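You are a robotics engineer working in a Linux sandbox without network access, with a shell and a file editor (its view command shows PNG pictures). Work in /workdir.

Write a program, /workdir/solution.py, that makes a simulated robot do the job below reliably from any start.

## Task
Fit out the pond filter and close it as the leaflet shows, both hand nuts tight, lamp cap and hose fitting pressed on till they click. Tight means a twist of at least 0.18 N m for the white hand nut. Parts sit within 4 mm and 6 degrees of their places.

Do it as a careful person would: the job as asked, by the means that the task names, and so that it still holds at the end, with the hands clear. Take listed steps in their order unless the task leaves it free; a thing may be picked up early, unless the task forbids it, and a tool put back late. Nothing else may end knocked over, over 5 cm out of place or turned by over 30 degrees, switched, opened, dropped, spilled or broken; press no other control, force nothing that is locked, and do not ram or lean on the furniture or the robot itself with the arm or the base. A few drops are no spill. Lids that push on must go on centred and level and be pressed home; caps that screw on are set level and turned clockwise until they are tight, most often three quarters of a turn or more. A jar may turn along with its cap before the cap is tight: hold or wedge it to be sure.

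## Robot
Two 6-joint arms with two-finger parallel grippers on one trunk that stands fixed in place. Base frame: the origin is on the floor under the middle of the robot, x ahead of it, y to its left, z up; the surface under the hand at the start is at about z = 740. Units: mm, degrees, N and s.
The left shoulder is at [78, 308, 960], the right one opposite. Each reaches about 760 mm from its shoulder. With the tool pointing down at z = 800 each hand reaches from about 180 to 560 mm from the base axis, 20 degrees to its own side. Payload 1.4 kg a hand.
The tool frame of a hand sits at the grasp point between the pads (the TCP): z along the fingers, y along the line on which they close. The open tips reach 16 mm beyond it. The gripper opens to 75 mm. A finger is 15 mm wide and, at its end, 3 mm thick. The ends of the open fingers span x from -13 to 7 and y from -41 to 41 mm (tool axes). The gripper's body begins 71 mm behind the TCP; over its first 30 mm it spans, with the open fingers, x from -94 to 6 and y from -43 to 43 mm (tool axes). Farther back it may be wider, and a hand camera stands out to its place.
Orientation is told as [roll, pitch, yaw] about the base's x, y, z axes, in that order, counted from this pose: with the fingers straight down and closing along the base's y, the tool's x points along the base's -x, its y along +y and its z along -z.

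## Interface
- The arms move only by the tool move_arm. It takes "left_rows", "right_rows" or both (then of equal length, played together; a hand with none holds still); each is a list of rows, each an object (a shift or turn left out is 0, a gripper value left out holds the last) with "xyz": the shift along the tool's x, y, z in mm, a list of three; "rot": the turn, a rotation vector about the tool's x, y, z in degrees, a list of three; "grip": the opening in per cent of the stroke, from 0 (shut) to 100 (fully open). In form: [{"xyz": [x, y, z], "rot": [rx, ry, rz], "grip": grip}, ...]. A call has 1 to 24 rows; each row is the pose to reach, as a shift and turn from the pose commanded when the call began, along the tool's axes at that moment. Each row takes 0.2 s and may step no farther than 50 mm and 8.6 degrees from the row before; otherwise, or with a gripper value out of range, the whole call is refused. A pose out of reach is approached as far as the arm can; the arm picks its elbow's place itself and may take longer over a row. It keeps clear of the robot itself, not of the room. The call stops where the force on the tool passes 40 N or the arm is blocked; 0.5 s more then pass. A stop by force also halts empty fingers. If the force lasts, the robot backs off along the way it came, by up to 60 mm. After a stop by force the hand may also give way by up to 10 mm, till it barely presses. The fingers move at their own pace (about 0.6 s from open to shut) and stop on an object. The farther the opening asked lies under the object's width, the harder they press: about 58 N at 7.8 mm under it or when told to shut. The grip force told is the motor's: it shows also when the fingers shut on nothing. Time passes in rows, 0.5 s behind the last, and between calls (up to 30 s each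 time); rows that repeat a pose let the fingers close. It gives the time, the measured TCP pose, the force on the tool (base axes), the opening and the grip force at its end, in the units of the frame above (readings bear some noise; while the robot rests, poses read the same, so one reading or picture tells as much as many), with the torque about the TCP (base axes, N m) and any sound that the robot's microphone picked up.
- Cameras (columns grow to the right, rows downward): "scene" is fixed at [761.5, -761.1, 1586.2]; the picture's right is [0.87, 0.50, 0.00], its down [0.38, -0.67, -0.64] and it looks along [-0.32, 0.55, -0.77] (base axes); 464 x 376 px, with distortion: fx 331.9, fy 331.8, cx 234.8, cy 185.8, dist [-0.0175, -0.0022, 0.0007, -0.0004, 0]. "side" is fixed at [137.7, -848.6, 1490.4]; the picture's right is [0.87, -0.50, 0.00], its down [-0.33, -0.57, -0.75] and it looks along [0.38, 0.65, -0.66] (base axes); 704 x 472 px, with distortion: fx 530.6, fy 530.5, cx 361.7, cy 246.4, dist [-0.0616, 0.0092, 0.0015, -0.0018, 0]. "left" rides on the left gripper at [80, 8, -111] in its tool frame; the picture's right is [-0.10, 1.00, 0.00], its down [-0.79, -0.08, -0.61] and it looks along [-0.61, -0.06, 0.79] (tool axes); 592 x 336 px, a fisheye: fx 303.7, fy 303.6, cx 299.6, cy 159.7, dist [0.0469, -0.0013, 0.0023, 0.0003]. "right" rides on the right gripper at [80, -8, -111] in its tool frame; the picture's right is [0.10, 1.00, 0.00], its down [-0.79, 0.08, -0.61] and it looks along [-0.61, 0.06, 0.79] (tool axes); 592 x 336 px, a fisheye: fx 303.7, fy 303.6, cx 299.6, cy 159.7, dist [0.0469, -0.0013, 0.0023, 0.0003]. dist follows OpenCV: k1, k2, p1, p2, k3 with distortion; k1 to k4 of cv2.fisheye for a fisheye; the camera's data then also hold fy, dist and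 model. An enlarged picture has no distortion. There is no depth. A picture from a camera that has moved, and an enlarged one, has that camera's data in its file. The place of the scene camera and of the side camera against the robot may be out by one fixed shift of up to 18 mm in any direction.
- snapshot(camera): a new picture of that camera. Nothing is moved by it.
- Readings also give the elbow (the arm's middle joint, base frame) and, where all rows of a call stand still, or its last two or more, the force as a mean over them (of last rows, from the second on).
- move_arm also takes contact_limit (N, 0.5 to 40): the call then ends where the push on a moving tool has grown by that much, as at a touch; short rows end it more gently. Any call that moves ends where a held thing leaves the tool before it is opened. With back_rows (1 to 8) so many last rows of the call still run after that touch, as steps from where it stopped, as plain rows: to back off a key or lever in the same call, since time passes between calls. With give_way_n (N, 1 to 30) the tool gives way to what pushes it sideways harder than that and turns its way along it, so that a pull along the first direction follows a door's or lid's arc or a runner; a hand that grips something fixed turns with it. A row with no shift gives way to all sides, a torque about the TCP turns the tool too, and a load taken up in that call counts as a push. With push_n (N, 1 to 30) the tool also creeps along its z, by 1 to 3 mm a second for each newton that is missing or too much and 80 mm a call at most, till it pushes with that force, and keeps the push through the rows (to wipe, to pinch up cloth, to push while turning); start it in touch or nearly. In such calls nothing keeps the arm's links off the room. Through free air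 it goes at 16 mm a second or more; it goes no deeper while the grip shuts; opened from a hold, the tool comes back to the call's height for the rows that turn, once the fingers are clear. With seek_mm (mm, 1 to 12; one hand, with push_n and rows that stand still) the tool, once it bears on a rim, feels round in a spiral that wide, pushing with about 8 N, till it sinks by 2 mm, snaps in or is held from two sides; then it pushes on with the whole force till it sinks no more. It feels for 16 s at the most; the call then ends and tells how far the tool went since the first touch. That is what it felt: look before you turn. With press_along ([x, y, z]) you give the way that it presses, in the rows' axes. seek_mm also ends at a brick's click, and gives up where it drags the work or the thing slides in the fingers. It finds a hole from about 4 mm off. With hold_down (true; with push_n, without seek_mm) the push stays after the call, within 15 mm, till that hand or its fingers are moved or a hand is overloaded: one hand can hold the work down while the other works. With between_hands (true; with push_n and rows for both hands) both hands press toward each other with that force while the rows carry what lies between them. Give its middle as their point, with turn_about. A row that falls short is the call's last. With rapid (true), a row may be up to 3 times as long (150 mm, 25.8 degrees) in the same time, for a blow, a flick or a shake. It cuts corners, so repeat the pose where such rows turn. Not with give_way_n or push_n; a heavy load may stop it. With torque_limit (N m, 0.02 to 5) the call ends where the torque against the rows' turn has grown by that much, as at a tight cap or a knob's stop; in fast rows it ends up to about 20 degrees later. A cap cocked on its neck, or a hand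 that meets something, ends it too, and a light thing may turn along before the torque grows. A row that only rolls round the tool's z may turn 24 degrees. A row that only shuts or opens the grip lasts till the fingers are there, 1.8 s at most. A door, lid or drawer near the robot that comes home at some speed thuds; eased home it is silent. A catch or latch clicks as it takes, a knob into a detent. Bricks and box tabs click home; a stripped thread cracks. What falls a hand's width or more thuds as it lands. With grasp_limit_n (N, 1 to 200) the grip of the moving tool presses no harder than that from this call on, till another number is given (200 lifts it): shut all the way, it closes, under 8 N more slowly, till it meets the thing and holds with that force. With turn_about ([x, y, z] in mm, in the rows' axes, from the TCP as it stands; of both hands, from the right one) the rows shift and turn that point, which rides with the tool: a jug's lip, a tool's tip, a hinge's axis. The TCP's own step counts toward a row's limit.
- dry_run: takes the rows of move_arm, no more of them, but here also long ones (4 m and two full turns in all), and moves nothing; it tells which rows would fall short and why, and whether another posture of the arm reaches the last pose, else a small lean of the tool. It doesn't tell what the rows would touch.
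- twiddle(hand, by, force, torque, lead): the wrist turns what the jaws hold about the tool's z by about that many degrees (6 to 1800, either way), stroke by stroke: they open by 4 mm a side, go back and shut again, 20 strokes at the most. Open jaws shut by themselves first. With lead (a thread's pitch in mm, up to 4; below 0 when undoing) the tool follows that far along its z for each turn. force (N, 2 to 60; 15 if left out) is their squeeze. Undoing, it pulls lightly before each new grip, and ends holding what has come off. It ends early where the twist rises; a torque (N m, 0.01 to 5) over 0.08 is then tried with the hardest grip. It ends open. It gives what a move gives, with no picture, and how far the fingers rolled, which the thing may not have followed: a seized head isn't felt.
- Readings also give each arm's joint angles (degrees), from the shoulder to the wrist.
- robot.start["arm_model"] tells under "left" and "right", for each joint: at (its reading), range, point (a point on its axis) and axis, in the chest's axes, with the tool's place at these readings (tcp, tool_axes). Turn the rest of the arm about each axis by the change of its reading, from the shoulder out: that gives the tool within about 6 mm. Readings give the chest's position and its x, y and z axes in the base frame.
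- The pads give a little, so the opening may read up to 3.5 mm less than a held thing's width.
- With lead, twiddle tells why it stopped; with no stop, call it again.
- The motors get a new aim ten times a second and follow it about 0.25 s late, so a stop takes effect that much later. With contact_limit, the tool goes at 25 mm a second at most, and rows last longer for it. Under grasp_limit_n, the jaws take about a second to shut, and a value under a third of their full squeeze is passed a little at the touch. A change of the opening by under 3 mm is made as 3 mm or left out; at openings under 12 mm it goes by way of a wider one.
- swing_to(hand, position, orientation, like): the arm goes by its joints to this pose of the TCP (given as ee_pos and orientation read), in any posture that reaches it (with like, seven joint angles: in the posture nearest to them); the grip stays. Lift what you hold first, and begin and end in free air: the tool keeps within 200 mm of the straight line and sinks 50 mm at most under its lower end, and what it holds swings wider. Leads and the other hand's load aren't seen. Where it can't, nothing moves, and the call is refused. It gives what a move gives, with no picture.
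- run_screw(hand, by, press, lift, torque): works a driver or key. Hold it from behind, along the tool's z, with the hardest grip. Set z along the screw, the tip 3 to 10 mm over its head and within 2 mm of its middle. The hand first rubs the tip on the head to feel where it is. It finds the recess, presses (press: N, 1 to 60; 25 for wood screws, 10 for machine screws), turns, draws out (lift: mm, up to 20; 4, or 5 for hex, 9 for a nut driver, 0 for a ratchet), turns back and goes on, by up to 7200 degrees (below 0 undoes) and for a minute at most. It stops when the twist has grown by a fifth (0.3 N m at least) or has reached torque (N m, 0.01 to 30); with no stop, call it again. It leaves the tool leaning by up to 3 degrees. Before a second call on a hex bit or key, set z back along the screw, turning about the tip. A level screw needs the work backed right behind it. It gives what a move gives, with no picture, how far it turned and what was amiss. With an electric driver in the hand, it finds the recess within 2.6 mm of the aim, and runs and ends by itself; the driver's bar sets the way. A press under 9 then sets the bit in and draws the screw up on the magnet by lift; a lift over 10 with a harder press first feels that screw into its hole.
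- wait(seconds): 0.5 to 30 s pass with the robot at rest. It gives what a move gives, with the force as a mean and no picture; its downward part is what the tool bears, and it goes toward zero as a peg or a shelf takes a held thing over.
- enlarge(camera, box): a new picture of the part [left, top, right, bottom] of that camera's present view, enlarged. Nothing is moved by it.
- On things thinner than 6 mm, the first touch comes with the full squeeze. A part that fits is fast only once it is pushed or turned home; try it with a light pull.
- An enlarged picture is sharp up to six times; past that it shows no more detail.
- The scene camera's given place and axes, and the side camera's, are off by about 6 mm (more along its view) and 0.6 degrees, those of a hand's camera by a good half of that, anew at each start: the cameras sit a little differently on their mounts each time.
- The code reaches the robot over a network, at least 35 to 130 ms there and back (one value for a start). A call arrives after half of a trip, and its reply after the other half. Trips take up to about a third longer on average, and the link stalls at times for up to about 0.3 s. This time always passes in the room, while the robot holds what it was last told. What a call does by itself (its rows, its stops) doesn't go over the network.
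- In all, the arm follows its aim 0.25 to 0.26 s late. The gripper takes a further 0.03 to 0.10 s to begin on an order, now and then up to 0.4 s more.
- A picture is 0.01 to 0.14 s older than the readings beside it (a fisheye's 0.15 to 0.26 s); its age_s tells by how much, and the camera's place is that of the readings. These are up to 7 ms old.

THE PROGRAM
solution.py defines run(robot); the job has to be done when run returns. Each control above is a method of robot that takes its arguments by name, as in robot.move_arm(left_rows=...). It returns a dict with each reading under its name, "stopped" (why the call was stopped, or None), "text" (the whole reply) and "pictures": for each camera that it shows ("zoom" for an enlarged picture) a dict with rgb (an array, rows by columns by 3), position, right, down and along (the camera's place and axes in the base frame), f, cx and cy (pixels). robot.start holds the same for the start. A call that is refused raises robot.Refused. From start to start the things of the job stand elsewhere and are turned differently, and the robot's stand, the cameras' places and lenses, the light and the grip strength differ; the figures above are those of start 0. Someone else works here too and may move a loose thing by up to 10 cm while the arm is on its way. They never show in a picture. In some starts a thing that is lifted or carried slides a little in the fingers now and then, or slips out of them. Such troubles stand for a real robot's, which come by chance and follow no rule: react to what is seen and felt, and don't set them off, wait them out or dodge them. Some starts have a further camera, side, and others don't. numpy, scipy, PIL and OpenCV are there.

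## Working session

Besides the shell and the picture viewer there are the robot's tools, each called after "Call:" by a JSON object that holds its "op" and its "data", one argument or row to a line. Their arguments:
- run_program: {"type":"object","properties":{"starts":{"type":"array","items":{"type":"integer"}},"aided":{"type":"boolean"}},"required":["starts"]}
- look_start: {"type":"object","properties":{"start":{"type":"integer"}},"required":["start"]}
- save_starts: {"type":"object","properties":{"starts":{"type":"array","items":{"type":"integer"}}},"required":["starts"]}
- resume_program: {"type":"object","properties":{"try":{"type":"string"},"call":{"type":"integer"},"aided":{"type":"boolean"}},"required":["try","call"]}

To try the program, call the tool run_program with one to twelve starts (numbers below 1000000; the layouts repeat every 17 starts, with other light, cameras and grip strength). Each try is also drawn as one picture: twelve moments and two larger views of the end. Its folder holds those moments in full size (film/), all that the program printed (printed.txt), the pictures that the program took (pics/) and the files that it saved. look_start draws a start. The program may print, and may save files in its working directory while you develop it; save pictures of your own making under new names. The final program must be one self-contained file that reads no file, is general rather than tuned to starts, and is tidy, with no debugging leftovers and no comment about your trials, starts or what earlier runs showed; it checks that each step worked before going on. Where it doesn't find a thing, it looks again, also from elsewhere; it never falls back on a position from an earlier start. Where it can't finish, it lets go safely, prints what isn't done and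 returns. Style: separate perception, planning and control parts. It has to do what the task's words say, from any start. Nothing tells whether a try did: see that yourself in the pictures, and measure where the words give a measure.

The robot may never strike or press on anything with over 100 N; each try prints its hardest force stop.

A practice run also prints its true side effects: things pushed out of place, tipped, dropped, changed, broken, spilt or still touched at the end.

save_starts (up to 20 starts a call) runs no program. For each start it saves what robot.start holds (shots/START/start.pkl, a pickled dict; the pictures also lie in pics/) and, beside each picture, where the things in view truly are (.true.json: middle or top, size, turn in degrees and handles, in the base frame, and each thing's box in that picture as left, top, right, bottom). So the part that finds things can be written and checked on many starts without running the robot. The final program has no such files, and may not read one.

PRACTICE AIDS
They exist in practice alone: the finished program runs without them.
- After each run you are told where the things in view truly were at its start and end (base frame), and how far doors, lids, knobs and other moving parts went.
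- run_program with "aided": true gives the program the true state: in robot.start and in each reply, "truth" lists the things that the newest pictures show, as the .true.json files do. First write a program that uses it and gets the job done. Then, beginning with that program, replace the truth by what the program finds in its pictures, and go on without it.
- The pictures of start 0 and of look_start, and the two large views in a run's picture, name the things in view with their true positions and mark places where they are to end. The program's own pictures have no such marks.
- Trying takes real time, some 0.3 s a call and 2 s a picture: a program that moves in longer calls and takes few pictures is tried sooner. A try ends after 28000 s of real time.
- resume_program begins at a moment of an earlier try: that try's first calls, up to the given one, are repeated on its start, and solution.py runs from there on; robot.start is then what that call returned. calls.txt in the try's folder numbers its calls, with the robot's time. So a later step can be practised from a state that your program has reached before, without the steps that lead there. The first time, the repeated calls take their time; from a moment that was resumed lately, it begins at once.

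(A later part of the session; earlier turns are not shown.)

```bash
cd /workdir; cat src/c_robot.py src/c_things.py src/d_vision.py
```

```text
# The finger's profile in the tool's axes: z, thickness, and x of its slanted edge.
FINGER = ((16, 2, -5), (13, 2.5, -8), (0, 4.5, -19), (-16, 8.2, -34), (-34, 16, -46), (-50, 22.7, -75), (-62, 24, -94))
FINGER_BACK = 7.0
STROKE = 75.0


@functools.lru_cache(maxsize=64)
def hand_shape(opening):
    solids = [Box((-94, 9), both(42), (-95, -62), "hand", sharp=False),
              Round(29, (-200, -95), "hand", at(-44), sharp=False),
              Box((-15, 72), both(9), (-128, -118), "hand", sharp=False)]
    for side in (-1, 1):
        rings = []
        for z, thickness, front in FINGER:
            back, inner = min(FINGER_BACK, 21.6 - z), side * (opening / 2 + 0.1)
            rings.append(np.array([(back, inner, z), (back, inner + side * thickness, z),
                                   (front, inner + side * thickness, z), (front, inner + side * 1.2 * (z < 0), z)]))
        for lower, upper in zip(rings, rings[1:]):
            lines = [(lower[1], upper[1]), (lower[3], upper[3])] if upper[0, 2] > -60 else []
            tip = [(lower[0], lower[1]), (lower[0], lower[3])] if lower is rings[0] else []
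            solids.append(Solid(np.vstack([lower, upper]), "hand", lines + tip))
        solids.append(Box((-94, 9), (side * opening / 2, side * (opening / 2 + 25)), (-74, -60), "hand", sharp=False))
    return Shape(solids)


@functools.lru_cache(maxsize=64)
def hand_balls(opening):
    """Rows of a centre and a radius, in the tool's axes, that together fill the hand."""
    balls = [(x, y, -80, 16) for x in (-80, -56, -32, -6) for y in (-28, 0, 28)]
    balls += [(-44, 0, z, 31) for z in (-108, -135)] + [(-80, 0, -102, 18)]
    balls += [(87, y, -120, 17) for y in both(7)] + [(x, 0, -122, 11) for x in (0, 20, 40, 60)]
    levels, thicknesses, fronts = np.array(FINGER[::-1], float).T
    for z, count in ((14.5, 3), (9, 4), (2, 5), (-6, 5), (-16, 5), (-27, 4), (-40, 4), (-59, 5)):
        radius = np.interp(z, levels, thicknesses) / 2 + 0.3
        for x in np.linspace(np.interp(z, levels, fronts) + radius, FINGER_BACK - radius + 0.5, count):
            balls += [(x, y, z, radius) for y in both(opening / 2 + radius)]
    return np.array(balls, float)


def rod(start, end, radius, material):
    way = np.subtract(end, start)
    across = unit(np.cross(way, Y))
    frame = pose(start, np.column_stack([across, np.cross(unit(way), across), unit(way)]))
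    return Round(radius, (0, np.linalg.norm(way)), material, frame, sharp=False)


# By the number of the joint that carries them: the arm's links as seen, and balls that fill them.
LINK_SHAPES = {1: Shape([rod((0, 0, -30), (0, 0, 300), 38, "any")]),
               2: Shape([rod((-20, 0, 55), (275, 0, 60), 36, "any")]),
               3: Shape([rod((-10, 0, 0), (60, 0, 0), 34, "hand"), rod((74, 0, -30), (74, 0, 98), 34, "hand")])}
LINK_BALLS = {1: np.array([(0, 0, z, 48) for z in (60, 130, 200, 264)], float),
              2: np.array([(x, 0, 60, 42) for x in (20, 65, 110, 155, 200, 245)], float),
              3: np.array([(74, 0, 0, 42), (74, 0, 68, 45)], float)}
TRUNK = Shape([Box((-100, 125), both(400), (830, 895), "hand", sharp=False),
               Round(45, (895, 1700), "hand", sharp=False)])

TABLE_Z = 740.0
FLOOR, RIM, LID_TOP, STUD_TOP = 9.0, 108.0, 113.0, 128.0
STUD_X, INLET_X, OUTLET_X, ROW_Y = 142.0, -95.0, 84.0, 45.0
DIVIDER_XS = (-64.0, 41.0)
PAD_XS = (-44.5, -11.5, 21.5)
ALONG_X = rotation(Y * 90 * DEG)


def tank_shape():
    solids = [Box(both(125), both(75), (5, FLOOR), "tank"),
              Round(13.4, (125, 151), "black", pose((0, 0, 31), ALONG_X))]
    marks = [Box(both(75), (-75.1, -75), (32, 63), "label"), Round(10.4, (FLOOR, 21), "grey", at(OUTLET_X))]
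    marks += [Round(4.1, (FLOOR, 36), "grey", at(INLET_X, y)) for y in (-ROW_Y, 0, ROW_Y)]
    for side in (-1, 1):
        solids += [Box(both(125), (70 * side, 75 * side), (5, 102.4), "tank"),
                   Box((120 * side, 125 * side), both(75), (5, 102.4), "tank"),
                   Box(both(120), (70 * side, 79.3 * side), (102.4, RIM), "tank"),
                   Box((120 * side, 156 * side), both(79.3), (102.4, RIM), "tank"),
                   Round(3.85, (RIM, STUD_TOP), "steel", at(STUD_X * side))]
        marks += [Box((x + gap - 1.5, x + gap + 1.5), (64 * side, 70 * side), (FLOOR, 97), "tank", sharp=False)
                  for x in DIVIDER_XS for gap in both(4)]
        marks += [Box((x - 2.5, x + 2.5), (64 * side, 70 * side), (FLOOR, 81), "tank", sharp=False) for x in (-28, 5)]
        marks += [Round(24, (FLOOR, 20), "tank", at(OUTLET_X, ROW_Y * side), sharp=False)]
    return Shape(solids, marks)


def lid_shape():
    return Shape([Box(both(156), both(79), (0, 5), "lid"),
                  Box(both(45), both(7), (5, 30), "lid"),
                  Round(15, (5, 12), "yellow", at(INLET_X)),
                  Round(16, (5, 17), "purple", at(OUTLET_X))],
                 [mouth(10.5, 12, "any", at(INLET_X)), mouth(13, 17, "any", at(OUTLET_X))]
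                 + [mouth(5, 5, "any", at(x)) for x in both(STUD_X)])


def divider_shape(colour):
    return Shape([Box(both(2), both(69), (0, 88), colour)])


def pad_shape(colour):
    return Shape([Box(both(13), both(68.5), (0, 70), colour),
                  Box(both(5), both(68.5), (70, 74), "dark"),
                  Box(both(5), both(22), (74, 94), colour)])


def brush_shape():
    return Shape([Round(20, (0, 70), "black"), Round(8, (70, 92), "white")])


def cartridge_shape(colour):
    return Shape([Round(21, (0, 5), colour), Round(20.5, (5, 67), "any", sharp=False),
                  Round(21, (67, 72), colour), Round(8, (72, 92), colour)])


def standpipe_shape():
    return Shape([Round(15, (0, 88), "pipe")], [mouth(11.5, 88, "any")])


def lamp_shape():
    return Shape([Round(7, (0, 84), "glass"), Round(12, (84, 106), "white")])


def nut_shape():
    return Shape([Round(8, (0, 7), "any", sharp=False), Round(14.2, (7, 19), "white")], [mouth(4, 19, "any")])


def cap_shape():
    return Shape([Round(20, (0, 34), "purple")])


def fitting_shape():
    return Shape([Round(10, (0, 12), "yellow"), Round(17, (12, 18), "yellow"), Round(12, (18, 46), "yellow")])



BARE_TABLE = Shape([Box((190, 800), both(520), (TABLE_Z - 30, TABLE_Z), "wood", sharp=False)])

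# ======================================================================================
# Perception: pictures and model fitting
# ======================================================================================

# Colour of a face that looks up, beside wood of the colour given; the least and the most of that
# brightness that the material shows; how far its hue strays.
MATERIALS = {
    "any": ((128, 128, 128), 1e-3, 1e3, 10.0),
    "wood": ((170, 146, 120), 0.45, 1.3, 0.035),
    "tank": ((118, 140, 128), 0.15, 1.25, 0.035),
    "lid": ((72, 96, 84), 0.35, 1.3, 0.04),
    "label": ((230, 230, 228), 0.3, 1.3, 0.05),
    "steel": ((220, 220, 222), 0.35, 1.3, 0.05),
    "grey": ((170, 172, 170), 0.3, 1.3, 0.06),
    "pipe": ((140, 145, 152), 0.35, 1.3, 0.035),
    "white": ((238, 236, 232), 0.45, 1.4, 0.04),
    "glass": ((210, 215, 240), 0.45, 1.3, 0.05),
    "black": ((30, 30, 32), 0.05, 1.7, 0.1),
    "dark": ((66, 66, 68), 0.3, 1.5, 0.08),
    "hand": ((80, 80, 84), 0.15, 1.8, 0.05),
    "yellow": ((222, 186, 60), 0.35, 1.3, 0.07),
    "orange": ((222, 126, 56), 0.35, 1.3, 0.06),
    "purple": ((140, 92, 180), 0.35, 1.3, 0.07),
    "red": ((180, 60, 54), 0.3, 1.4, 0.1),
    "green": ((64, 136, 70), 0.3, 1.4, 0.1),
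    "blue": ((56, 96, 176), 0.3, 1.4, 0.1),
    "rack": ((104, 74, 52), 0.3, 1.3, 0.05),
}
MATERIAL_INDEX = {name: index for index, name in enumerate(MATERIALS)}
COLOURS, DIMMEST, BRIGHTEST, HUE_SPREAD = (np.array(column, np.float32) for column in zip(*MATERIALS.values()))
ANY, HAND = MATERIAL_INDEX["any"], MATERIAL_INDEX["hand"]


def likeness(colours, materials):
    """How well colours fit materials, from 0 to 1, whatever the shade."""
    wanted = COLOURS[materials]
    level = (colours * wanted).sum(-1) / (wanted * wanted).sum(-1)
    stray = ((colours - level[..., None] * wanted) ** 2).sum(-1)
    stray /= 16 + HUE_SPREAD[materials] ** 2 * (colours * colours).sum(-1)
    level = np.maximum(level, 1e-3)
    beyond = np.log(np.maximum(1, np.maximum(DIMMEST[materials] / level, level / BRIGHTEST[materials])))
    return 1 / (1 + stray / 3 + (beyond / 0.25) ** 2) ** 2


def shaded(materials, normals):
    return COLOURS[materials] * (0.62 + 0.38 * np.clip(normals[:, 2:], -0.5, 1))


def cast(bodies, origin, directions):
    """Depth, material, normal and body number of what each ray meets first."""
    count = len(directions)
    depth, material = np.full(count, np.inf), np.full(count, ANY)
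    normal, owner = np.zeros((count, 3)), np.full(count, -1)
    for number, (shape, frame) in enumerate(bodies):
        eye, rays = apply(inverse(frame), origin), directions @ frame[:3, :3]
        middle = shape.centre - eye
        near = np.flatnonzero(middle @ middle - (rays @ middle) ** 2 < (shape.radius + 1) ** 2)
        rays = rays[near]
        for solid in shape.seen if len(near) else ():
            middle = solid.centre - eye
            some = np.flatnonzero(middle @ middle - (rays @ middle) ** 2 < solid.radius ** 2)
            if not len(some):
                continue
            slope = rays[some] @ solid.normals.T + 1e-12
            reach = (solid.offsets - solid.normals @ eye) / slope
            entries = np.where(slope < 0, reach, -np.inf)
            entry, which = entries.max(1), near[some]
            hit = (entry > 0) & (entry < np.where(slope > 0, reach, np.inf).min(1)) & (entry < depth[which])
            which = which[hit]
            depth[which], material[which], owner[which] = entry[hit], MATERIAL_INDEX[solid.material], number
            normal[which] = solid.normals[entries[hit].argmax(1)] @ frame[:3, :3].T
    return depth, material, normal, owner


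class Picture:
    """A picture without distortion. Its frame is the best guess of where the camera truly was."""

    def __init__(self, data):
        self.raw = data["rgb"].astype(np.float32)
        self.rgb = self.raw
        self.size = np.array(self.raw.shape[1::-1])
        self.focal, self.middle = data["f"], np.array([data["cx"], data["cy"]])
        left, _, right = np.linalg.svd(np.column_stack([data["right"], data["down"], data["along"]]))
        self.told = pose(data["position"], left @ right)
        self.camera = Unknown(self.told, None)

    @property
    def frame(self):
        return self.camera.value

    def pixels(self, local):
        return local[..., :2] / np.maximum(local[..., 2:], 1.0) * self.focal + self.middle

    def project(self, points):
        return self.pixels(apply(inverse(self.frame), points))

    def rays(self, pixels):
        return unit(np.c_[(pixels - self.middle) / self.focal, np.ones(len(pixels))]) @ self.frame[:3, :3].T

    def shows(self, pixels, margin=2):
        return ((pixels >= margin) & (pixels <= self.size - 1 - margin)).all(-1)

    def cast(self, bodies, pixels):
        return cast(bodies, self.frame[:3, 3], self.rays(pixels))

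    def sample(self, image, pixels):
        """The image's values at a two-dimensional array of pixels."""
        return cv2.remap(image, pixels.astype(np.float32), None, cv2.INTER_LINEAR, borderMode=cv2.BORDER_REPLICATE)

    def grid(self, count):
        shares = (np.arange(count) + 0.5) / count
        return np.stack(np.meshgrid(shares, shares), -1).reshape(-1, 2) * self.size

    def balance(self, bodies):
        """Takes out exposure and colour cast by comparing the picture with what it should show."""
        pixels = self.grid(28)
        _, material, normal, _ = self.cast(bodies, pixels)
        seen = self.sample(cv2.blur(self.raw, (5, 5)), pixels[None])[0]
        usable = np.isin(material, [MATERIAL_INDEX[name] for name in ("wood", "tank", "lid")])
        usable &= (normal[:, 2] > 0.7) & (seen.max(1) < 250) & (seen.min(1) > 8)
        if usable.sum() < 12:
            return
        ratios = np.log(COLOURS[material[usable]] / seen[usable])
        casts = ratios - ratios.mean(1, keepdims=True)
        support = (np.linalg.norm(casts[:, None] - casts, axis=2) < 0.05).sum(1)
        support = support * np.exp(-(casts ** 2).sum(1) / 0.06)
        agreeing = np.linalg.norm(casts - casts[support.argmax()], axis=1) < 0.07
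        gain = np.median(casts[agreeing], axis=0) + np.percentile(ratios[agreeing].mean(1), 35)
        self.rgb = np.minimum(self.raw * np.exp(gain).astype(np.float32), 300)


class Outline:
    """The edges of one body that a picture should show, with what lies to either side of them."""

    def __init__(self, picture, shape, frame, others, spacing=5.0, most=500):
        self.picture = picture
        view = inverse(picture.frame) @ frame
        edges = shape.edges(inverse(view)[:3, 3])
        local = apply(view, edges[:, :3])
        pixels = picture.pixels(local)
        way = picture.pixels(local + 0.1 * edges[:, 3:] @ view[:3, :3].T) - pixels
        keep = np.flatnonzero(picture.shows(pixels, 4) & (local[:, 2] > 30))
        run = np.cumsum(np.minimum(10 * np.linalg.norm(way[keep], axis=1), 4 * spacing))
        spacing = max(spacing, run[-1] / (4 * most)) if len(run) else spacing
        keep = keep[np.flatnonzero(np.diff(run // spacing, prepend=-1))]
        pixels, across = pixels[keep], unit(way[keep]) @ [[0, 1], [-1, 0]]
        distance = np.linalg.norm(local[keep], axis=1)
        aside = across * np.maximum(1.5, 0.5 * picture.focal / distance)[:, None]
        hits = picture.cast([(shape, frame)] + others, np.vstack([pixels - aside, pixels + aside, pixels]))
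        depth, material, normal, owner = (part.reshape(3, len(keep), *part.shape[1:]) for part in hits)
        crease = (normal[0] * normal[1]).sum(1) < 0.7
        visible = (depth[2] > distance - 1.2) & (owner[:2] == 0).any(0)
        visible &= ~((owner[:2] != 0) & (depth[:2] < distance - 3)).any(0)
        visible &= (material[0] != material[1]) | (crease & (material[0] != ANY))
        self.points, self.across = edges[keep[visible], :3], across[visible]
        self.materials = material[:2, visible]
        shades = [shaded(material[side, visible], normal[side, visible]).sum(1) for side in (0, 1)]
        self.brightening = np.log(shades[1] / shades[0]) * (self.materials != ANY).all(0)
        self.view = view

    def pixels(self, view):
        return self.picture.pixels(apply(view, self.points))

    def motion(self, view):
        """How a step of the body moves the points in the picture: points by 2 by 6."""
        local = apply(view, self.points)
        slopes = np.zeros((len(local), 2, 3))
        slopes[:, 0, 0] = slopes[:, 1, 1] = 1
        slopes[:, :, 2] = -local[:, :2] / local[:, 2:]
        slopes = (slopes * (self.picture.focal / local[:, 2, None, None])) @ view[:3, :3]
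        return np.concatenate([slopes, np.cross(self.points[:, None], slopes)], axis=2)

    def candidates(self, reach):
        """Along each point's normal: the offsets of the likeliest edges, and their weights."""
        picture = self.picture
        offsets = np.arange(-reach - 3, reach + 3.1, 0.5)
        line = self.pixels(self.view)[:, None] + offsets[:, None] * self.across[:, None]
        along = self.across[:, None, ::-1] * [1, -1]
        profile = np.mean([picture.sample(picture.rgb, line + k * along) for k in (-1.5, -0.5, 0.5, 1.5)], axis=0)
        profile = cv2.GaussianBlur(profile, (5, 1), 1.0)
        slope = np.linalg.norm(profile[:, 2:] - profile[:, :-2], axis=2)
        before, here, after = slope[:, 4:-6], slope[:, 5:-5], slope[:, 6:-4]
        sides = profile[:, 1:-11], profile[:, 11:-1]
        levels = [side.sum(2) + 25 for side in sides]
        strength = (here / (0.012 * (levels[0] + levels[1]) / 2 + 0.8)) ** 2
        weight = strength / (strength + 1.5) * ((here > before) & (here >= after))
        for side, material in zip(sides, self.materials):
            weight *= 0.08 + 0.92 * likeness(side, material[:, None]) ** 0.5
        crossed = [likeness(side, material[:, None]) for side, material in zip(sides[::-1], self.materials)]
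        distinct = (self.materials[0] != self.materials[1])[:, None]
        for fit, material in zip(crossed, self.materials):
            weight *= 1 - 0.4 * fit * distinct * (material != ANY)[:, None]
        wrong = (np.abs(self.brightening) > 0.3)[:, None] & (self.brightening[:, None] * (levels[1] - levels[0]) < 0)
        weight *= np.where(wrong, np.where(distinct, 0.5, 0.1), 1)
        place = offsets[6:-6] + 0.25 * np.clip((before - after) / (before + after - 2 * here - 1e-6), -1, 1)
        best = np.argsort(-weight, axis=1)[:, :6]
        return np.take_along_axis(place, best, 1), np.take_along_axis(weight, best, 1)

    def region_search(self, covariance, rng):
        """The step within the covariance at which the colours to both sides of the edges fit best."""
        picture = self.picture
        useful = np.flatnonzero(self.materials[0] != self.materials[1])
        if len(useful) < 8:
            return np.zeros(6)
        useful = useful[np.linspace(0, len(useful) - 1, min(120, len(useful))).astype(int)]
        start, motion = self.pixels(self.view)[useful], self.motion(self.view)[useful]
        materials, across = self.materials[:, useful], self.across[useful]
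        maps = {index: likeness(picture.rgb[::2, ::2], index) * (index != ANY) for index in np.unique(materials)}
        size = np.linalg.svd(start - start.mean(0), compute_uv=False)[1] / len(start) ** 0.5
        information = np.linalg.inv(covariance + 1e-10 * np.eye(6))
        steps = rng.multivariate_normal(np.zeros(6), 1.5 * covariance, 1500)
        for stage, share in enumerate((0.35, 0.25, 0.15, 0.1, 0.05)):
            gap = float(np.clip(share * size, 2, 12))
            pixels = start + np.einsum("pij,sj->spi", motion, steps)
            score = -0.002 * np.einsum("si,ij,sj->s", steps, information, steps)
            for index, image in maps.items():
                image = cv2.GaussianBlur(image.astype(np.float32), (0, 0), gap / 4)
                for side, sign in ((0, -1), (1, 1)):
                    own = materials[side] == index
                    if own.any() and index != ANY:
                        inner, outer = (picture.sample(image, (pixels[:, own] + s * gap * across[own]) / 2)
                                        for s in (sign, -sign))
                        score += (inner - outer).sum(1) / len(useful)
            elite = steps[np.argsort(-score)[:30]]
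            noise = rng.multivariate_normal(np.zeros(6), covariance * (0.3 * 0.55 ** stage) ** 2, 570)
            steps = np.vstack([elite, elite[rng.integers(0, 30, 570)] + noise])
        return elite[:5].mean(0)


class Fit:
    """A body's pose as one picture shows it: the frame, its information and the edges' support."""

    def __init__(self, picture, shape, frame, covariance, others):
        self.frame, self.information, self.gradient = frame, np.zeros((6, 6)), np.zeros(6)
        self.support, self.count = 0.0, 0
        rng = np.random.default_rng(0)
        prior = np.linalg.inv(covariance + 1e-10 * np.eye(6))
        for stage in range(4):
            outline = Outline(picture, shape, self.frame, others)
            if len(outline.points) < 10:
                self.support = 0.0
                return
            slopes = np.einsum("pi,pij->pj", outline.across, outline.motion(outline.view))
            if stage == 0:
                doubt = np.sqrt(np.mean(np.einsum("pi,ij,pj->p", slopes, covariance, slopes)))
                if doubt > 3.5:
                    self.frame = nudged(frame, outline.region_search(covariance, rng))
                continue
            reach = int(np.clip(3 * doubt + 2, 4, 14)) if stage == 1 else 4
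            offsets, weights = outline.candidates(reach)
            gone = step_between(frame, self.frame)
            step = self.settle(slopes, offsets, weights, prior, gone, reach if stage == 1 else 0, rng)
            self.frame = nudged(self.frame, step)
        self.outline, self.count = outline, len(slopes)

    def settle(self, slopes, offsets, weights, prior, gone, reach, rng):
        """The step that brings the most edge points onto candidates, from several beginnings."""
        worth = min(1.0, 60 / len(slopes))
        steps = np.zeros((1, 6))
        if reach:
            room = np.linalg.inv(prior + slopes.T @ slopes / len(slopes) * (3 / reach) ** 2)
            steps = np.vstack([steps, rng.multivariate_normal(np.zeros(6), room, 11)])
        for width in ([reach / 3, reach / 4, 2, 1.5] if reach else []) + [1.2, 1.0, 0.8, 0.7, 0.6, 0.6]:
            misses = offsets - (steps @ slopes.T)[..., None]
            shares = weights * np.exp(-0.5 * (misses / width) ** 2)
            totals = shares.sum(2)
            trust = totals / (totals + 0.08) * worth / width ** 2
            pull = (shares * misses).sum(2) / (totals + 1e-9)
            information = np.einsum("sp,pi,pj->sij", trust, slopes, slopes, optimize=True)
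            gradient = (trust * pull) @ slopes
            steps = steps + np.linalg.solve(information + prior, (gradient - (steps + gone) @ prior)[..., None])[..., 0]
        whole = steps + gone
        best = np.argmax(worth * np.log(totals + 0.08).sum(1) - 0.5 * np.einsum("si,ij,sj->s", whole, prior, whole))
        self.information, self.gradient = information[best], prior @ whole[best]
        near = (weights * np.exp(-0.5 * (misses[best] / 1.2) ** 2)).max(1)
        self.support = float(np.minimum(near / 0.3, 1).mean())
        self.misses, self.trust = pull[best], trust[best] * width ** 2 / worth
        return steps[best]
```

```bash
cd /workdir; cat src/e_filter.py src/f_map.py src/i_arm.py; for f in tools/dev.py tools/rec.py tools/geo.py tools/rect.py tools/truth.py exp/t7.py exp/e7.py; do echo "#### $f"; cat $f; done
```

```text
# ======================================================================================
# Perception: the filter
# ======================================================================================

STATE_SIZE = 330


class Estimate:
    """A frame, and the step that it takes for each change of the filter's state."""

    def __init__(self, frame, slopes=None):
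        self.frame = frame
        self.slopes = np.zeros((6, STATE_SIZE)) if slopes is None else slopes

    def __matmul__(self, other):
        return Estimate(self.frame @ other.frame, adjoint(inverse(other.frame)) @ self.slopes + other.slopes)

    def inverse(self):
        return Estimate(inverse(self.frame), -adjoint(self.frame) @ self.slopes)


class Unknown:
    """A frame or a vector that the filter estimates."""

    def __init__(self, value, span):
        self.value, self.span = value, span

    def estimate(self):
        result = Estimate(self.value)
        result.slopes[:, self.span] = np.eye(6)
        return result

    def correct(self, change):
        own = change[self.span]
        self.value = nudged(self.value, own) if self.value.ndim == 2 else self.value + own


class Filter:
    """An extended Kalman filter over poses and calibration."""

    def __init__(self):
        self.covariance = np.zeros((STATE_SIZE, STATE_SIZE))
        self.unknowns = []

    def add(self, value, covariance):
        first = self.unknowns[-1].span.stop if self.unknowns else 0
        self.unknowns.append(Unknown(value, slice(first, first + len(covariance))))
        self.loosen(self.unknowns[-1].span, covariance)
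        return self.unknowns[-1]

    def doubt(self, estimate):
        return estimate.slopes @ self.covariance @ estimate.slopes.T

    def loosen(self, span, covariance):
        self.covariance[span, span] += covariance

    def fade(self, span, share):
        self.covariance[span] *= share
        self.covariance[:, span] *= share

    def assign(self, unknown, estimate):
        shared, own = estimate.slopes @ self.covariance, self.doubt(estimate)
        self.covariance[unknown.span], self.covariance[:, unknown.span] = shared, shared.T
        self.covariance[unknown.span, unknown.span] = own
        unknown.value = estimate.frame

    def update(self, estimate, information, gradient, noise):
        """Takes in a fit of the estimate that was made with its doubt and this noise as the prior."""
        shared = estimate.slopes @ self.covariance
        weight = np.linalg.solve(np.eye(6) + information @ (shared @ estimate.slopes.T + noise), information)
        self.covariance -= shared.T @ (weight + weight.T) @ shared / 2
        for unknown in self.unknowns:
            unknown.correct(gradient @ shared)


class Limb:
    """Where an arm truly is: its readings, corrected for each joint's offset, sag, play and drift."""

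    DRIFT = 0.15 * DEG

    def __init__(self, name, start, kalman):
        self.name, self.filter = name, kalman
        self.chain = Chain(start["arm_model"][name], np.round(start["chest position"]))
        self.angles, self.play = None, np.zeros(6)
        deviations = np.r_[[2.0] * 6, [0.4] * 6, [0.1] * 6, [self.DRIFT / DEG] * 6] * DEG
        self.errors = kalman.add(np.zeros(24), np.diag(deviations ** 2))
        self.read(start)
        told = inverse(self.chain.tool(self.angles)) @ Picture(start["pictures"][name]).told
        self.mount = kalman.add(told, spread(3, 0.3))

    def read(self, reply):
        turn = Rotation.from_euler("xyz", reply[self.name + "_orientation"], degrees=True).as_matrix()
        told = pose(reply[self.name + "_ee_pos"], turn @ FINGERS_DOWN)
        self.move_to(self.chain.read(reply[self.name + "_joint angles"], told))
        self.opening = reply[self.name + "_gripper_width"]

    def move_to(self, angles):
        if self.angles is not None:
            travel = angles - self.angles
            self.play = np.clip(self.play + travel / (0.15 * DEG), -1, 1)
            kept = np.exp(-np.linalg.norm(travel) / (30 * DEG))
            drift = slice(self.errors.span.stop - 6, self.errors.span.stop)
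            self.errors.value[-6:] *= kept
            self.filter.fade(drift, kept)
            self.filter.loosen(drift, np.eye(6) * self.DRIFT ** 2 * (1 - kept ** 2))
        self.angles = angles

    def error_terms(self, angles):
        frames = self.chain.frames(angles)
        axes = np.einsum("jab,jb->ja", frames[:6, :3, :3], Chain.AXES)
        load = np.cross(axes, apply(frames[6], (-40, 0, -130)) - frames[:6, :3, 3])[:, 2] / 300
        return np.hstack([np.eye(6), np.diag(load), np.diag(self.play), np.eye(6)])

    def true_angles(self, readings=None):
        readings = self.angles if readings is None else readings
        return readings + self.error_terms(readings) @ self.errors.value

    def readings_for(self, angles):
        guess = angles - self.errors.value[:6]
        return angles - self.error_terms(guess) @ self.errors.value

    def estimate(self):
        angles = self.true_angles()
        result = Estimate(self.chain.tool(angles))
        result.slopes[:, self.errors.span] = self.chain.jacobian(angles) @ self.error_terms(self.angles)
        return result

    @property
    def frame(self):
        return self.chain.tool(self.true_angles())

    def bodies(self):
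        frames = self.chain.frames(self.true_angles())
        return [(hand_shape(round(self.opening * 2) / 2), frames[6])] + [(LINK_SHAPES[k], frames[k]) for k in LINK_SHAPES]


# ======================================================================================
# Perception: the map
# ======================================================================================

ON_TABLE = spread((0, 0, 0.3), (0.2, 0.2, 0))
MODEL_NOISE = spread(0.15, 0.05)


class Thing:
    """One thing of the job. Its pose is kept relative to its holder: a limb, a thing or none."""

    def __init__(self, name, shape, kalman):
        self.name, self.shape = name, shape
        self.unknown = kalman.add(np.eye(4), np.zeros((6, 6)))
        self.holder, self.known = None, False

    def estimate(self):
        return self.holder.estimate() @ self.unknown.estimate() if self.holder else self.unknown.estimate()

    @property
    def frame(self):
        return self.holder.frame @ self.unknown.value if self.holder else self.unknown.value


class Map:
    """All that is known about the things, the arms and the latest pictures."""

    def __init__(self, start, shapes):
        self.filter = Filter()
        self.limbs = {name: Limb(name, start, self.filter) for name in ("left", "right")}
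        self.things = {name: Thing(name, shape, self.filter) for name, shape in shapes.items()}
        self.cameras = collections.deque(self.filter.add(np.eye(4), np.zeros((6, 6))) for _ in range(14))

    def picture(self, limb, data):
        """Takes in a picture that the limb has just taken. It can be used until fourteen more have come."""
        picture = Picture(data)
        self.cameras.rotate()
        picture.camera, picture.limb = self.cameras[0], limb
        self.filter.assign(picture.camera, limb.estimate() @ limb.mount.estimate())
        picture.hand = limb.bodies()[0][0]
        picture.robot = [(TRUNK, np.eye(4))] + [body for other in self.limbs.values() if other is not limb
                                                for body in other.bodies()]
        picture.balance(self.bodies(picture))
        return picture

    def bodies(self, picture, without=None):
        result = [(thing.shape, thing.frame) for thing in self.things.values() if thing.known and thing is not without]
        if not self.things["table"].known:
            result.append((BARE_TABLE, np.eye(4)))
        if without is not picture.limb:
            result.append((picture.hand, picture.frame @ inverse(picture.limb.mount.value)))
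        return result + picture.robot

    def put(self, thing, frame, covariance, holder=None):
        self.filter.assign(thing.unknown, Estimate(frame))
        self.filter.loosen(thing.unknown.span, covariance)
        thing.holder, thing.known = holder, True

    def hand_over(self, thing, holder, covariance):
        estimate = holder.estimate().inverse() @ thing.estimate() if holder else thing.estimate()
        self.filter.assign(thing.unknown, estimate)
        self.filter.loosen(thing.unknown.span, covariance)
        thing.holder = holder

    def take_in(self, estimate, fit):
        self.filter.update(estimate, fit.information, fit.gradient, MODEL_NOISE)

    def observe(self, picture, thing, least=0.55):
        """Fits a thing in a picture and, if the edges bear the fit out, corrects the map by it."""
        estimate = picture.camera.estimate().inverse() @ thing.estimate()
        fit = Fit(picture, thing.shape, thing.frame, self.filter.doubt(estimate) + MODEL_NOISE, self.bodies(picture, thing))
        if fit.support > least:
            self.take_in(estimate, fit)
        return fit

    def observe_fingers(self, picture):
        """Finds out how the camera sits on its hand."""
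        estimate = picture.limb.mount.estimate().inverse()
        fit = Fit(picture, picture.hand, picture.frame @ estimate.frame, self.filter.doubt(estimate) + MODEL_NOISE, [])
        if fit.support > 0.85:
            self.filter.update(estimate, fit.information / 4, fit.gradient, MODEL_NOISE)
        return fit.support > 0.85


# ======================================================================================
# Control: one arm
# ======================================================================================


class Arm:
    """Drives an arm joint by joint, with commands that lead by as much as friction holds back."""

    STIFFNESS = np.array([80, 80, 80, 10, 10, 10]) * 1000.0
    FRICTION = np.array([0.3, 1.45, 1.0, 1.0, 1.0, 0.75]) * DEG
    DEAD_BAND = 0.035 * DEG

    def __init__(self, robot, limb):
        self.robot, self.limb, self.chain, self.name = robot, limb, limb.chain, limb.name
        self.leads = np.array([-self.FRICTION, self.FRICTION])
        self.command = limb.angles
        self.reply = None

    def wake(self):
        """Makes the commanded pose a known one."""
        tool = self.chain.tool(self.command)
        angles = Rotation.from_matrix(tool[:3, :3] @ FINGERS_DOWN).as_euler("xyz", degrees=True)
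        self.take(self.robot.swing_to(hand=self.name, position=tool[:3, 3].tolist(), orientation=angles.tolist()))

    def take(self, reply):
        self.reply = reply
        self.limb.read(reply)
        if reply["stopped"]:
            self.command = self.limb.angles
        return not reply["stopped"]

    def row_count(self, start, end, length, angle):
        step = step_between(self.chain.tool(start), self.chain.tool(end))
        return max(np.linalg.norm(step[:3]) / length, np.linalg.norm(step[3:]) / angle, abs(end - start).max() / angle)

    def send(self, commands, grip=None, **options):
        """Plays the postures as rows. False if the robot stopped the call."""
        postures = []
        for start, end in zip([self.command] + commands, commands):
            postures += list(np.linspace(start, end, int(self.row_count(start, end, 45, 8 * DEG)) + 2)[1:])
        for first in range(0, len(postures), 24):
            origin, rows = self.chain.tool(self.command), []
            for self.command in postures[first:first + 24]:
                step = step_between(origin, self.chain.tool(self.command))
                rows.append({"xyz": step[:3].tolist(), "rot": (step[3:] / DEG).tolist()})
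                if grip is not None:
                    rows[-1]["grip"] = float(np.clip(grip / STROKE * 100, 0, 100))
            if not self.take(self.robot.move_arm(**{self.name + "_rows": rows}, **options)):
                return False
        return True

    def follow(self, path, speed=1.0, grip=None, free=True):
        """Moves through true postures and comes to rest. Free moves teach it the joints' friction."""
        points = np.array([self.limb.angles] + [self.limb.readings_for(angles) for angles in path])
        marks = np.cumsum([0] + [self.row_count(a, b, 36 * speed, 6.5 * DEG * speed) + 1e-6
                                 for a, b in zip(points, points[1:])])
        shares = np.linspace(0, 1, int(1.25 * marks[-1]) + 2)[1:]
        shares = shares - 0.25 * np.sin(2 * np.pi * shares) / (2 * np.pi) + 0.3 * shares ** 3 * (1 - shares)
        rows = np.column_stack([np.interp(shares * marks[-1], marks, column) for column in points.T])
        ways, turned_at, commands = np.zeros(6), points[0].copy(), []
        for row in rows:
            moving = abs(row - turned_at) > self.DEAD_BAND
            ways[moving], turned_at[moving] = np.sign(row - turned_at)[moving], row[moving]
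            commands.append(row + self.leads.mean(0) + ways * (self.leads[1] - self.leads[0]) / 2)
        if len(rows) > 3:
            self.limb.move_to(rows[-4])
        if not self.send(commands + [commands[-1]] * 3 + [rows[-1] + self.leads.mean(0)], grip):
            return False
        if free:
            self.learn(ways, rows[-1] - self.limb.angles)
        return True

    def learn(self, ways, misses):
        for side, way in enumerate((-1, 1)):
            self.leads[side] += np.clip(misses, -0.5 * DEG, 0.5 * DEG) * np.where(ways == way, 0.2, 0)
            self.leads[side] = way * np.clip(way * self.leads[side], 0.1 * self.FRICTION, 2.5 * self.FRICTION)

    def line(self, tool, spacing=12):
        """Postures on the straight way to a true tool pose."""
        start = self.limb.frame
        step = step_between(start, tool)
        count = int(max(np.linalg.norm(step[:3]) / spacing, np.linalg.norm(step[3:]) / (4 * DEG))) + 1
        return self.chain.solve(np.array([blend(start, tool, (k + 1) / count) for k in range(count)]))

#### tools/dev.py
import sys,glob,pickle,time,json
sys.path.insert(0,'/workdir/tools')
from mont import mont
import types
def source(): return ''.join(open(f).read() for f in sorted(glob.glob('/workdir/src/*.py')))
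import linecache
_s=source(); open('/tmp/sol_dev.py','w').write(_s)
exec(compile(_s,'/tmp/sol_dev.py','exec'),globals())
np.set_printoptions(precision=2,suppress=True,linewidth=170)
def draw(pic,fits=(),outlines=(),scale=1,raw=False):
    im=np.clip((pic.raw if raw else pic.rgb)[:,:,::-1],0,255).astype(np.uint8).copy()
    im=cv2.resize(im,None,fx=scale,fy=scale,interpolation=cv2.INTER_CUBIC)
    for f in fits:
        if not hasattr(f,'outline'): continue
        for u,t in zip(f.outline.pixels(inverse(pic.frame)@f.frame),f.trust):
            cv2.circle(im,tuple(np.round(((u+.5)*scale-.5)*8).astype(int)),8,(0,255,0) if t>.5 else (0,0,255),-1,cv2.LINE_AA,3)
    for o in outlines:
        for u in o.pixels(o.view): cv2.circle(im,tuple(np.round(((u+.5)*scale-.5)*8).astype(int)),6,(255,255,0),-1,cv2.LINE_AA,3)
    return im
def shape_of(name):
    c=name.split()[0]
    for k,f in (('tank',tank_shape),('lid',lid_shape),('brush',brush_shape),('standpipe',standpipe_shape),('lamp',lamp_shape),('nut',nut_shape)):
        if k in name: return f()
    for k,f in (('divider',divider_shape),('pad',pad_shape),('cartridge',cartridge_shape)):
        if k in name: return f(c)
def truth_bodies(T):
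    return {t['name']+str(i):(shape_of(t['name']),upright([*t['centre'][:2],t['foot_top_z'][0]],t['yaw']*DEG)) for i,t in enumerate(T)}
def replay(path,shapes):
    """yields (map, picture) for each enlarge of a Recorder log"""
    L=pickle.load(open(path,'rb')); W=Map(L[0][2],shapes)
    def gen():
        for name,k,r in L[1:]:
            if name=='enlarge': yield W.picture(W.limbs[k['camera']],r['pictures']['zoom'])
            elif 'left_ee_pos' in r:
                for n,l in W.limbs.items():
                    if n+'_rows' in k or k.get('hand')==n: l.read(r)
    return W,gen()
def aspic(p): return dict(rgb=np.clip(p.rgb,0,255).astype(np.uint8),position=p.frame[:3,3],right=p.frame[:3,0],down=p.frame[:3,1],along=p.frame[:3,2],f=p.focal,cx=p.middle[0],cy=p.middle[1])
#### tools/rec.py

# ---- development only
import pickle, time, sys
class Recorder:
    def __init__(self, robot):
        self._robot = robot; self.start = robot.start; self.Refused = robot.Refused; self.log = [('start', {}, robot.start)]
    def __getattr__(self, name):
        def call(**k):
            r = getattr(self._robot, name)(**k); self.log.append((name, k, r)); return r
        return call
    def save(self): pickle.dump(self.log, open('log.pkl', 'wb'))
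np.set_printoptions(precision=2, suppress=True, linewidth=170)
#### tools/geo.py
from dev import *
def georefine(make,P,views,free,rounds=3,reach=(8,5,4),cov=spread(1.5,0.4),prior=3.0):
    """views: list of dict(pic,frame,others); frames are refitted."""
    P=dict(P)
    for rd in range(rounds):
        data=[]; cache={}
        for v in views:
            a=v.get('arg',())
            if a not in cache: cache[a]=make(P,*a),[make({**P,k:P[k]+1e-4},*a) for k in free]
            S,Ss=cache[a]
            c=v.get('cov',cov)
            f=Fit(v['pic'],S,v['frame'],c,v['others']); v['support']=f.support; v['fit']=f
            if f.support<0.35: continue
            v['frame']=f.frame
            o=Outline(v['pic'],S,f.frame,v['others'],spacing=3); eye=inverse(o.view)[:3,3]; E=S.edges(eye)[:,:3]
            from scipy.spatial import cKDTree
            idx=cKDTree(E).query(o.points)[1]; M=o.motion(o.view); sl=np.einsum('pi,pij->pj',o.across,M)
            G=[]
            for s in Ss:
                E2=s.edges(eye)[:,:3]
                G.append(((E2[idx]-E[idx])*sl[:,:3]).sum(1)/1e-4 if E2.shape==E.shape else 0*idx)
            data.append((sl,np.array(G).T,*o.candidates(reach[min(rd,len(reach)-1)]),np.linalg.inv(c+1e-10*np.eye(6))))
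        g=np.zeros(len(free)); xs=[np.zeros(6) for d in data]; r=reach[min(rd,len(reach)-1)]
        for w in (r/2,r/2,r/3,r/3,r/4,1.2,1,.8,.8,.8):
            H=np.eye(len(free))/prior**2; b=-g/prior**2; keep=[]
            for (sl,G,off,wt,pr),x in zip(data,xs):
                m=off-(sl@x+G@g)[:,None]; sh=wt*np.exp(-.5*(m/w)**2); t=sh.sum(1); pull=(sh*m).sum(1)/(t+1e-9); W=t/(t+.08)/w**2*0.2
                A=np.linalg.inv(sl.T@(W[:,None]*sl)+pr); Bm=sl.T@(W[:,None]*G); bx=sl.T@(W*pull)-pr@x
                H+=G.T@(W[:,None]*G)-Bm.T@A@Bm; b+=G.T@(W*pull)-Bm.T@A@bx; keep.append((A,Bm,bx))
            d=np.linalg.solve(H,b); g+=d
            for x,(A,Bm,bx) in zip(xs,keep): x+=A@(bx-Bm@d)
        for k,d in zip(free,g): P[k]+=d
        sd=np.sqrt(np.diag(np.linalg.inv(H)))
        if rd==rounds-1: print(len(data),'views, support %.2f'%np.mean([v['support'] for v in views]),' '.join('%s=%.2f(%.2f)'%(k,P[k],s) for k,s in zip(free,sd)))
    return P
def aspic(p): return dict(rgb=np.clip(p.rgb,0,255).astype(np.uint8),position=p.frame[:3,3],right=p.frame[:3,0],down=p.frame[:3,1],along=p.frame[:3,2],f=p.focal,cx=p.middle[0],cy=p.middle[1])

def pinhole(p,f=300,size=(592,400)):
    if 'dist' not in p: return p
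    K=np.array([[p['f'],0,p['cx']],[0,p['fy'],p['cy']],[0,0,1]]); N=np.array([[f,0,size[0]/2],[0,f,size[1]/2],[0,0,1.]])
    m=(cv2.fisheye if len(p['dist'])==4 else cv2).initUndistortRectifyMap(K,np.array(p['dist'],float),np.eye(3),N,size,cv2.CV_32FC1)
    q={k:v for k,v in p.items() if k!='dist'}; q.update(rgb=cv2.remap(p['rgb'],*m,cv2.INTER_CUBIC,borderMode=cv2.BORDER_REPLICATE),f=f,cx=size[0]/2,cy=size[1]/2); return q
def grouped(make,P,views,free,reach=(5,4,4),prior=3.0):
    """views share a step per v['group'] (in the body's axes); v['cov'] is the prior of the step about v['frame0']."""
    from scipy.spatial import cKDTree
    P=dict(P); gs=sorted({v['group'] for v in views}); n=len(free); N=n+6*len(gs)
    for r in reach:
        data=[]; cache={}
        for v in views:
            a=v.get('arg',())
            if a not in cache: cache[a]=make(P,*a),[make({**P,k:P[k]+1e-4},*a) for k in free]
            S,Ss=cache[a]; o=Outline(v['pic'],S,v['frame'],v['others'],spacing=3); eye=inverse(o.view)[:3,3]; E=S.edges(eye)[:,:3]
            idx=cKDTree(E).query(o.points)[1]; sl=np.einsum('pi,pij->pj',o.across,o.motion(o.view)); A=np.zeros((len(sl),N))
            for k,s in enumerate(Ss):
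                E2=s.edges(eye)[:,:3]
                if E2.shape==E.shape: A[:,k]=((E2[idx]-E[idx])*sl[:,:3]).sum(1)/1e-4
            j=n+6*gs.index(v['group']); A[:,j:j+6]=sl; data.append((A,*o.candidates(r))); v['outline']=o
        A,off,wt=(np.vstack(d) for d in zip(*data)); pr=np.eye(N)/prior**2; x0=np.zeros(N)
        for v in views:
            j=n+6*gs.index(v['group']); pr[j:j+6,j:j+6]=np.linalg.inv(v['cov']+1e-10*np.eye(6)); x0[j:j+6]=step_between(v['frame0'],v['frame'])
        x=np.zeros(N)
        for w in (r/2,r/2,r/3,r/3,r/4,1.2,1,.8,.8,.8):
            m=off-(A@x)[:,None]; sh=wt*np.exp(-.5*(m/w)**2); t=sh.sum(1); pull=(sh*m).sum(1)/(t+1e-9); W=t/(t+.08)/w**2*0.2
            H=A.T@(W[:,None]*A)+pr; x+=np.linalg.solve(H,A.T@(W*pull)-pr@(x+x0))
        for k,d in zip(free,x): P[k]+=d
        for v in views: j=n+6*gs.index(v['group']); v['frame']=nudged(v['frame'],x[j:j+6])
    print('inl %.2f'%np.mean(t>.1),' '.join('%s=%.2f(%.2f)'%(k,P[k],s) for k,s in zip(free,np.sqrt(np.diag(np.linalg.inv(H))))))
    return P
#### tools/rect.py
import numpy as np, cv2, pickle
def proj(p,P):
    d=np.asarray(P,float)-p['position']; z=d@p['along']
    return np.stack([p['f']*(d@p['right'])/z+p['cx'],p['f']*(d@p['down'])/z+p['cy']],-1)
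def rect(pics,o,u,v,ur,vr,s=4,grid=10,gain=1.0):
    U,V=np.meshgrid(np.arange(ur[0],ur[1],1/s),np.arange(vr[1],vr[0],-1/s))
    P=np.array(o)+U[...,None]*np.array(u)+V[...,None]*np.array(v)
    out=np.zeros(U.shape+(3,),np.uint8); best=np.zeros(U.shape)
    for p in pics:
        x=proj(p,P).astype(np.float32); h,w=p['rgb'].shape[:2]
        m=np.minimum(np.minimum(x[...,0],w-1-x[...,0]),np.minimum(x[...,1],h-1-x[...,1]))
        im=cv2.remap(p['rgb'][:,:,::-1].copy(),x[...,0].copy(),x[...,1].copy(),cv2.INTER_CUBIC)
        k=m>best; out[k]=im[k]; best[k]=m[k]
    out=np.clip(out*gain,0,255).astype(np.uint8); g=out.copy()
    for a in range(int(np.ceil(ur[0]/grid))*grid,int(ur[1]),grid):
        x=int(round((a-ur[0])*s)); cv2.line(g,(x,0),(x,9999),(0,0,255) if a%50==0 else (255,255,0),1)
    for a in range(int(np.ceil(vr[0]/grid))*grid,int(vr[1]),grid):
        y=int(round((vr[1]-a)*s)); cv2.line(g,(0,y),(9999,y),(0,0,255) if a%50==0 else (255,255,0),1)
    out=cv2.addWeighted(out,0.75,g,0.25,0)
    for a in range(int(np.ceil(ur[0]/grid))*grid,int(ur[1]),grid):
        if a%20==0: cv2.putText(out,str(a),(int((a-ur[0])*s)-8,out.shape[0]-4),0,0.35,(0,255,255),1)
    for a in range(int(np.ceil(vr[0]/grid))*grid,int(vr[1]),grid):
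        if a%20==0: cv2.putText(out,str(a),(0,int((vr[1]-a)*s)+4),0,0.35,(0,255,255),1)
    return out
def ray(p,uv):
    d=p['along']+p['right']*(uv[0]-p['cx'])/p['f']+p['down']*(uv[1]-p['cy'])/p['f']; return d/np.linalg.norm(d)
def resect(pics,obs):
    from scipy.optimize import least_squares
    p0=pics[0]
    def app(x,p):
        R=cv2.Rodrigues(x[3:]/1000)[0]; q=dict(p); q['position']=p['position']+x[:3]
        for k in('right','down','along'): q[k]=R@p[k]
        return q
    r=least_squares(lambda x:np.r_[np.concatenate([proj(app(x,pics[i]),P)-uv for i,uv,P in obs])/2,x[:3]/15,x[3:]/10],np.zeros(6))
    print('resect',r.x.round(1),r.fun[:-6].round(1))
    return [app(r.x,p) for p in pics]
#### tools/truth.py
import json,glob,pickle,numpy as np
def truth(s):
    T={}
    for f in glob.glob(f'/workdir/shots/{s}/pics/*.true.json'):
        for t in json.load(open(f))['things']:
            T[(t['name'],tuple(t['centre']))]=t
    return [t for k,t in sorted(T.items())]
def start(s): return pickle.load(open(f'/workdir/shots/{s}/start.pkl','rb'))
#### exp/t7.py
import sys; sys.path[:0]=['/workdir/tools']
from dev import *
from truth import truth
from rect import rect
def calibrated(s,run='008'):
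    B=truth_bodies(truth(s)); W,gen=replay(f'runs/{run}_start{s}/log.pkl',{'table':BARE_TABLE,**{k:b[0] for k,b in B.items()}})
    for k,b in B.items(): W.put(W.things[k],b[1],spread((.5,.5,.3),(.2,.2,.5)))
    P=list(gen); f=[W.observe_fingers(p) for p in P]; sup=[]
    for rep in range(2):
      for i in (2,1,3,0,4,7,6,8,5,9):
        for k in [k for k in B if 'tank' in k or 'lid' in k]:
            fit=W.observe(P[i],W.things[k])
            if rep==1 and fit.count>40: sup.append(fit.support)
    print(s,sum(f),np.array(sup),[l.errors.value[:6]/DEG for l in W.limbs.values()])
    return W,P
if __name__=='__main__':
    out={}
    for s in range(9):
        W,P=calibrated(s); out[s]=[(aspic(p),p.hand,p.frame@inverse(p.limb.mount.value)) for p in P]
    pickle.dump(out,open('view/survey.pkl','wb'))
#### exp/e7.py
def run(robot):
    robot=Recorder(robot); K=Filter(); n='left'
    a=Arm(robot,Limb(n,robot.start,K)); a.wake(); a.follow([a.chain.solve(tool_pose((400,250,1000),0,25*DEG))])
    def F(): return np.r_[a.reply['left_wrist_force'],a.reply['left_wrist_torque']]
    c=a.command.copy(); e=np.eye(6)*DEG
    def test(name,f,k=8):
        R=[];Q=[]
        for i in range(k): f(); R.append(F()); Q.append(a.limb.angles/DEG)
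        print(name,'F',np.mean(R,0),'sd',np.std(R,0),'dq',np.std(np.diff(Q,axis=0),0)); return np.array(R)
    test('wait',lambda:a.take(robot.wait(seconds=2)))
    test('still',lambda:a.send([c]*10))
    test('tiny',lambda:a.send([c+.1*e[1]]+[c]*10))
    print(test('small',lambda:a.send([c+.4*e[1]]+[c]*10))[:,:3].T)
    test('big',lambda:a.send([c+1*e[1],c-1*e[1]]+[c]*10))
    test('roll',lambda:a.send([c+.5*e[5],c-.5*e[5]]+[c]*10))
    test('wait',lambda:a.take(robot.wait(seconds=2)))
    for j in range(6):
        R=[]
        for s in(1,-1,-1,1,1,-1):
            a.send([c+s*e[j]*(.2 if j==0 else .6)]*10); T=a.limb.frame
            R.append(np.r_[s,(a.command-a.limb.angles)[j],a.chain.jacobian(a.limb.angles).T@np.r_[F()[:3]@T[:3,:3]/1000,F()[3:]@T[:3,:3]*1]*[1,1,1,1,1,1]])
        R=np.array(R); print(j,R[:,0]@R[:,2:]/(R[:,0]@R[:,1]))
    print(a.reply['text'][:900])
    robot.save()
```

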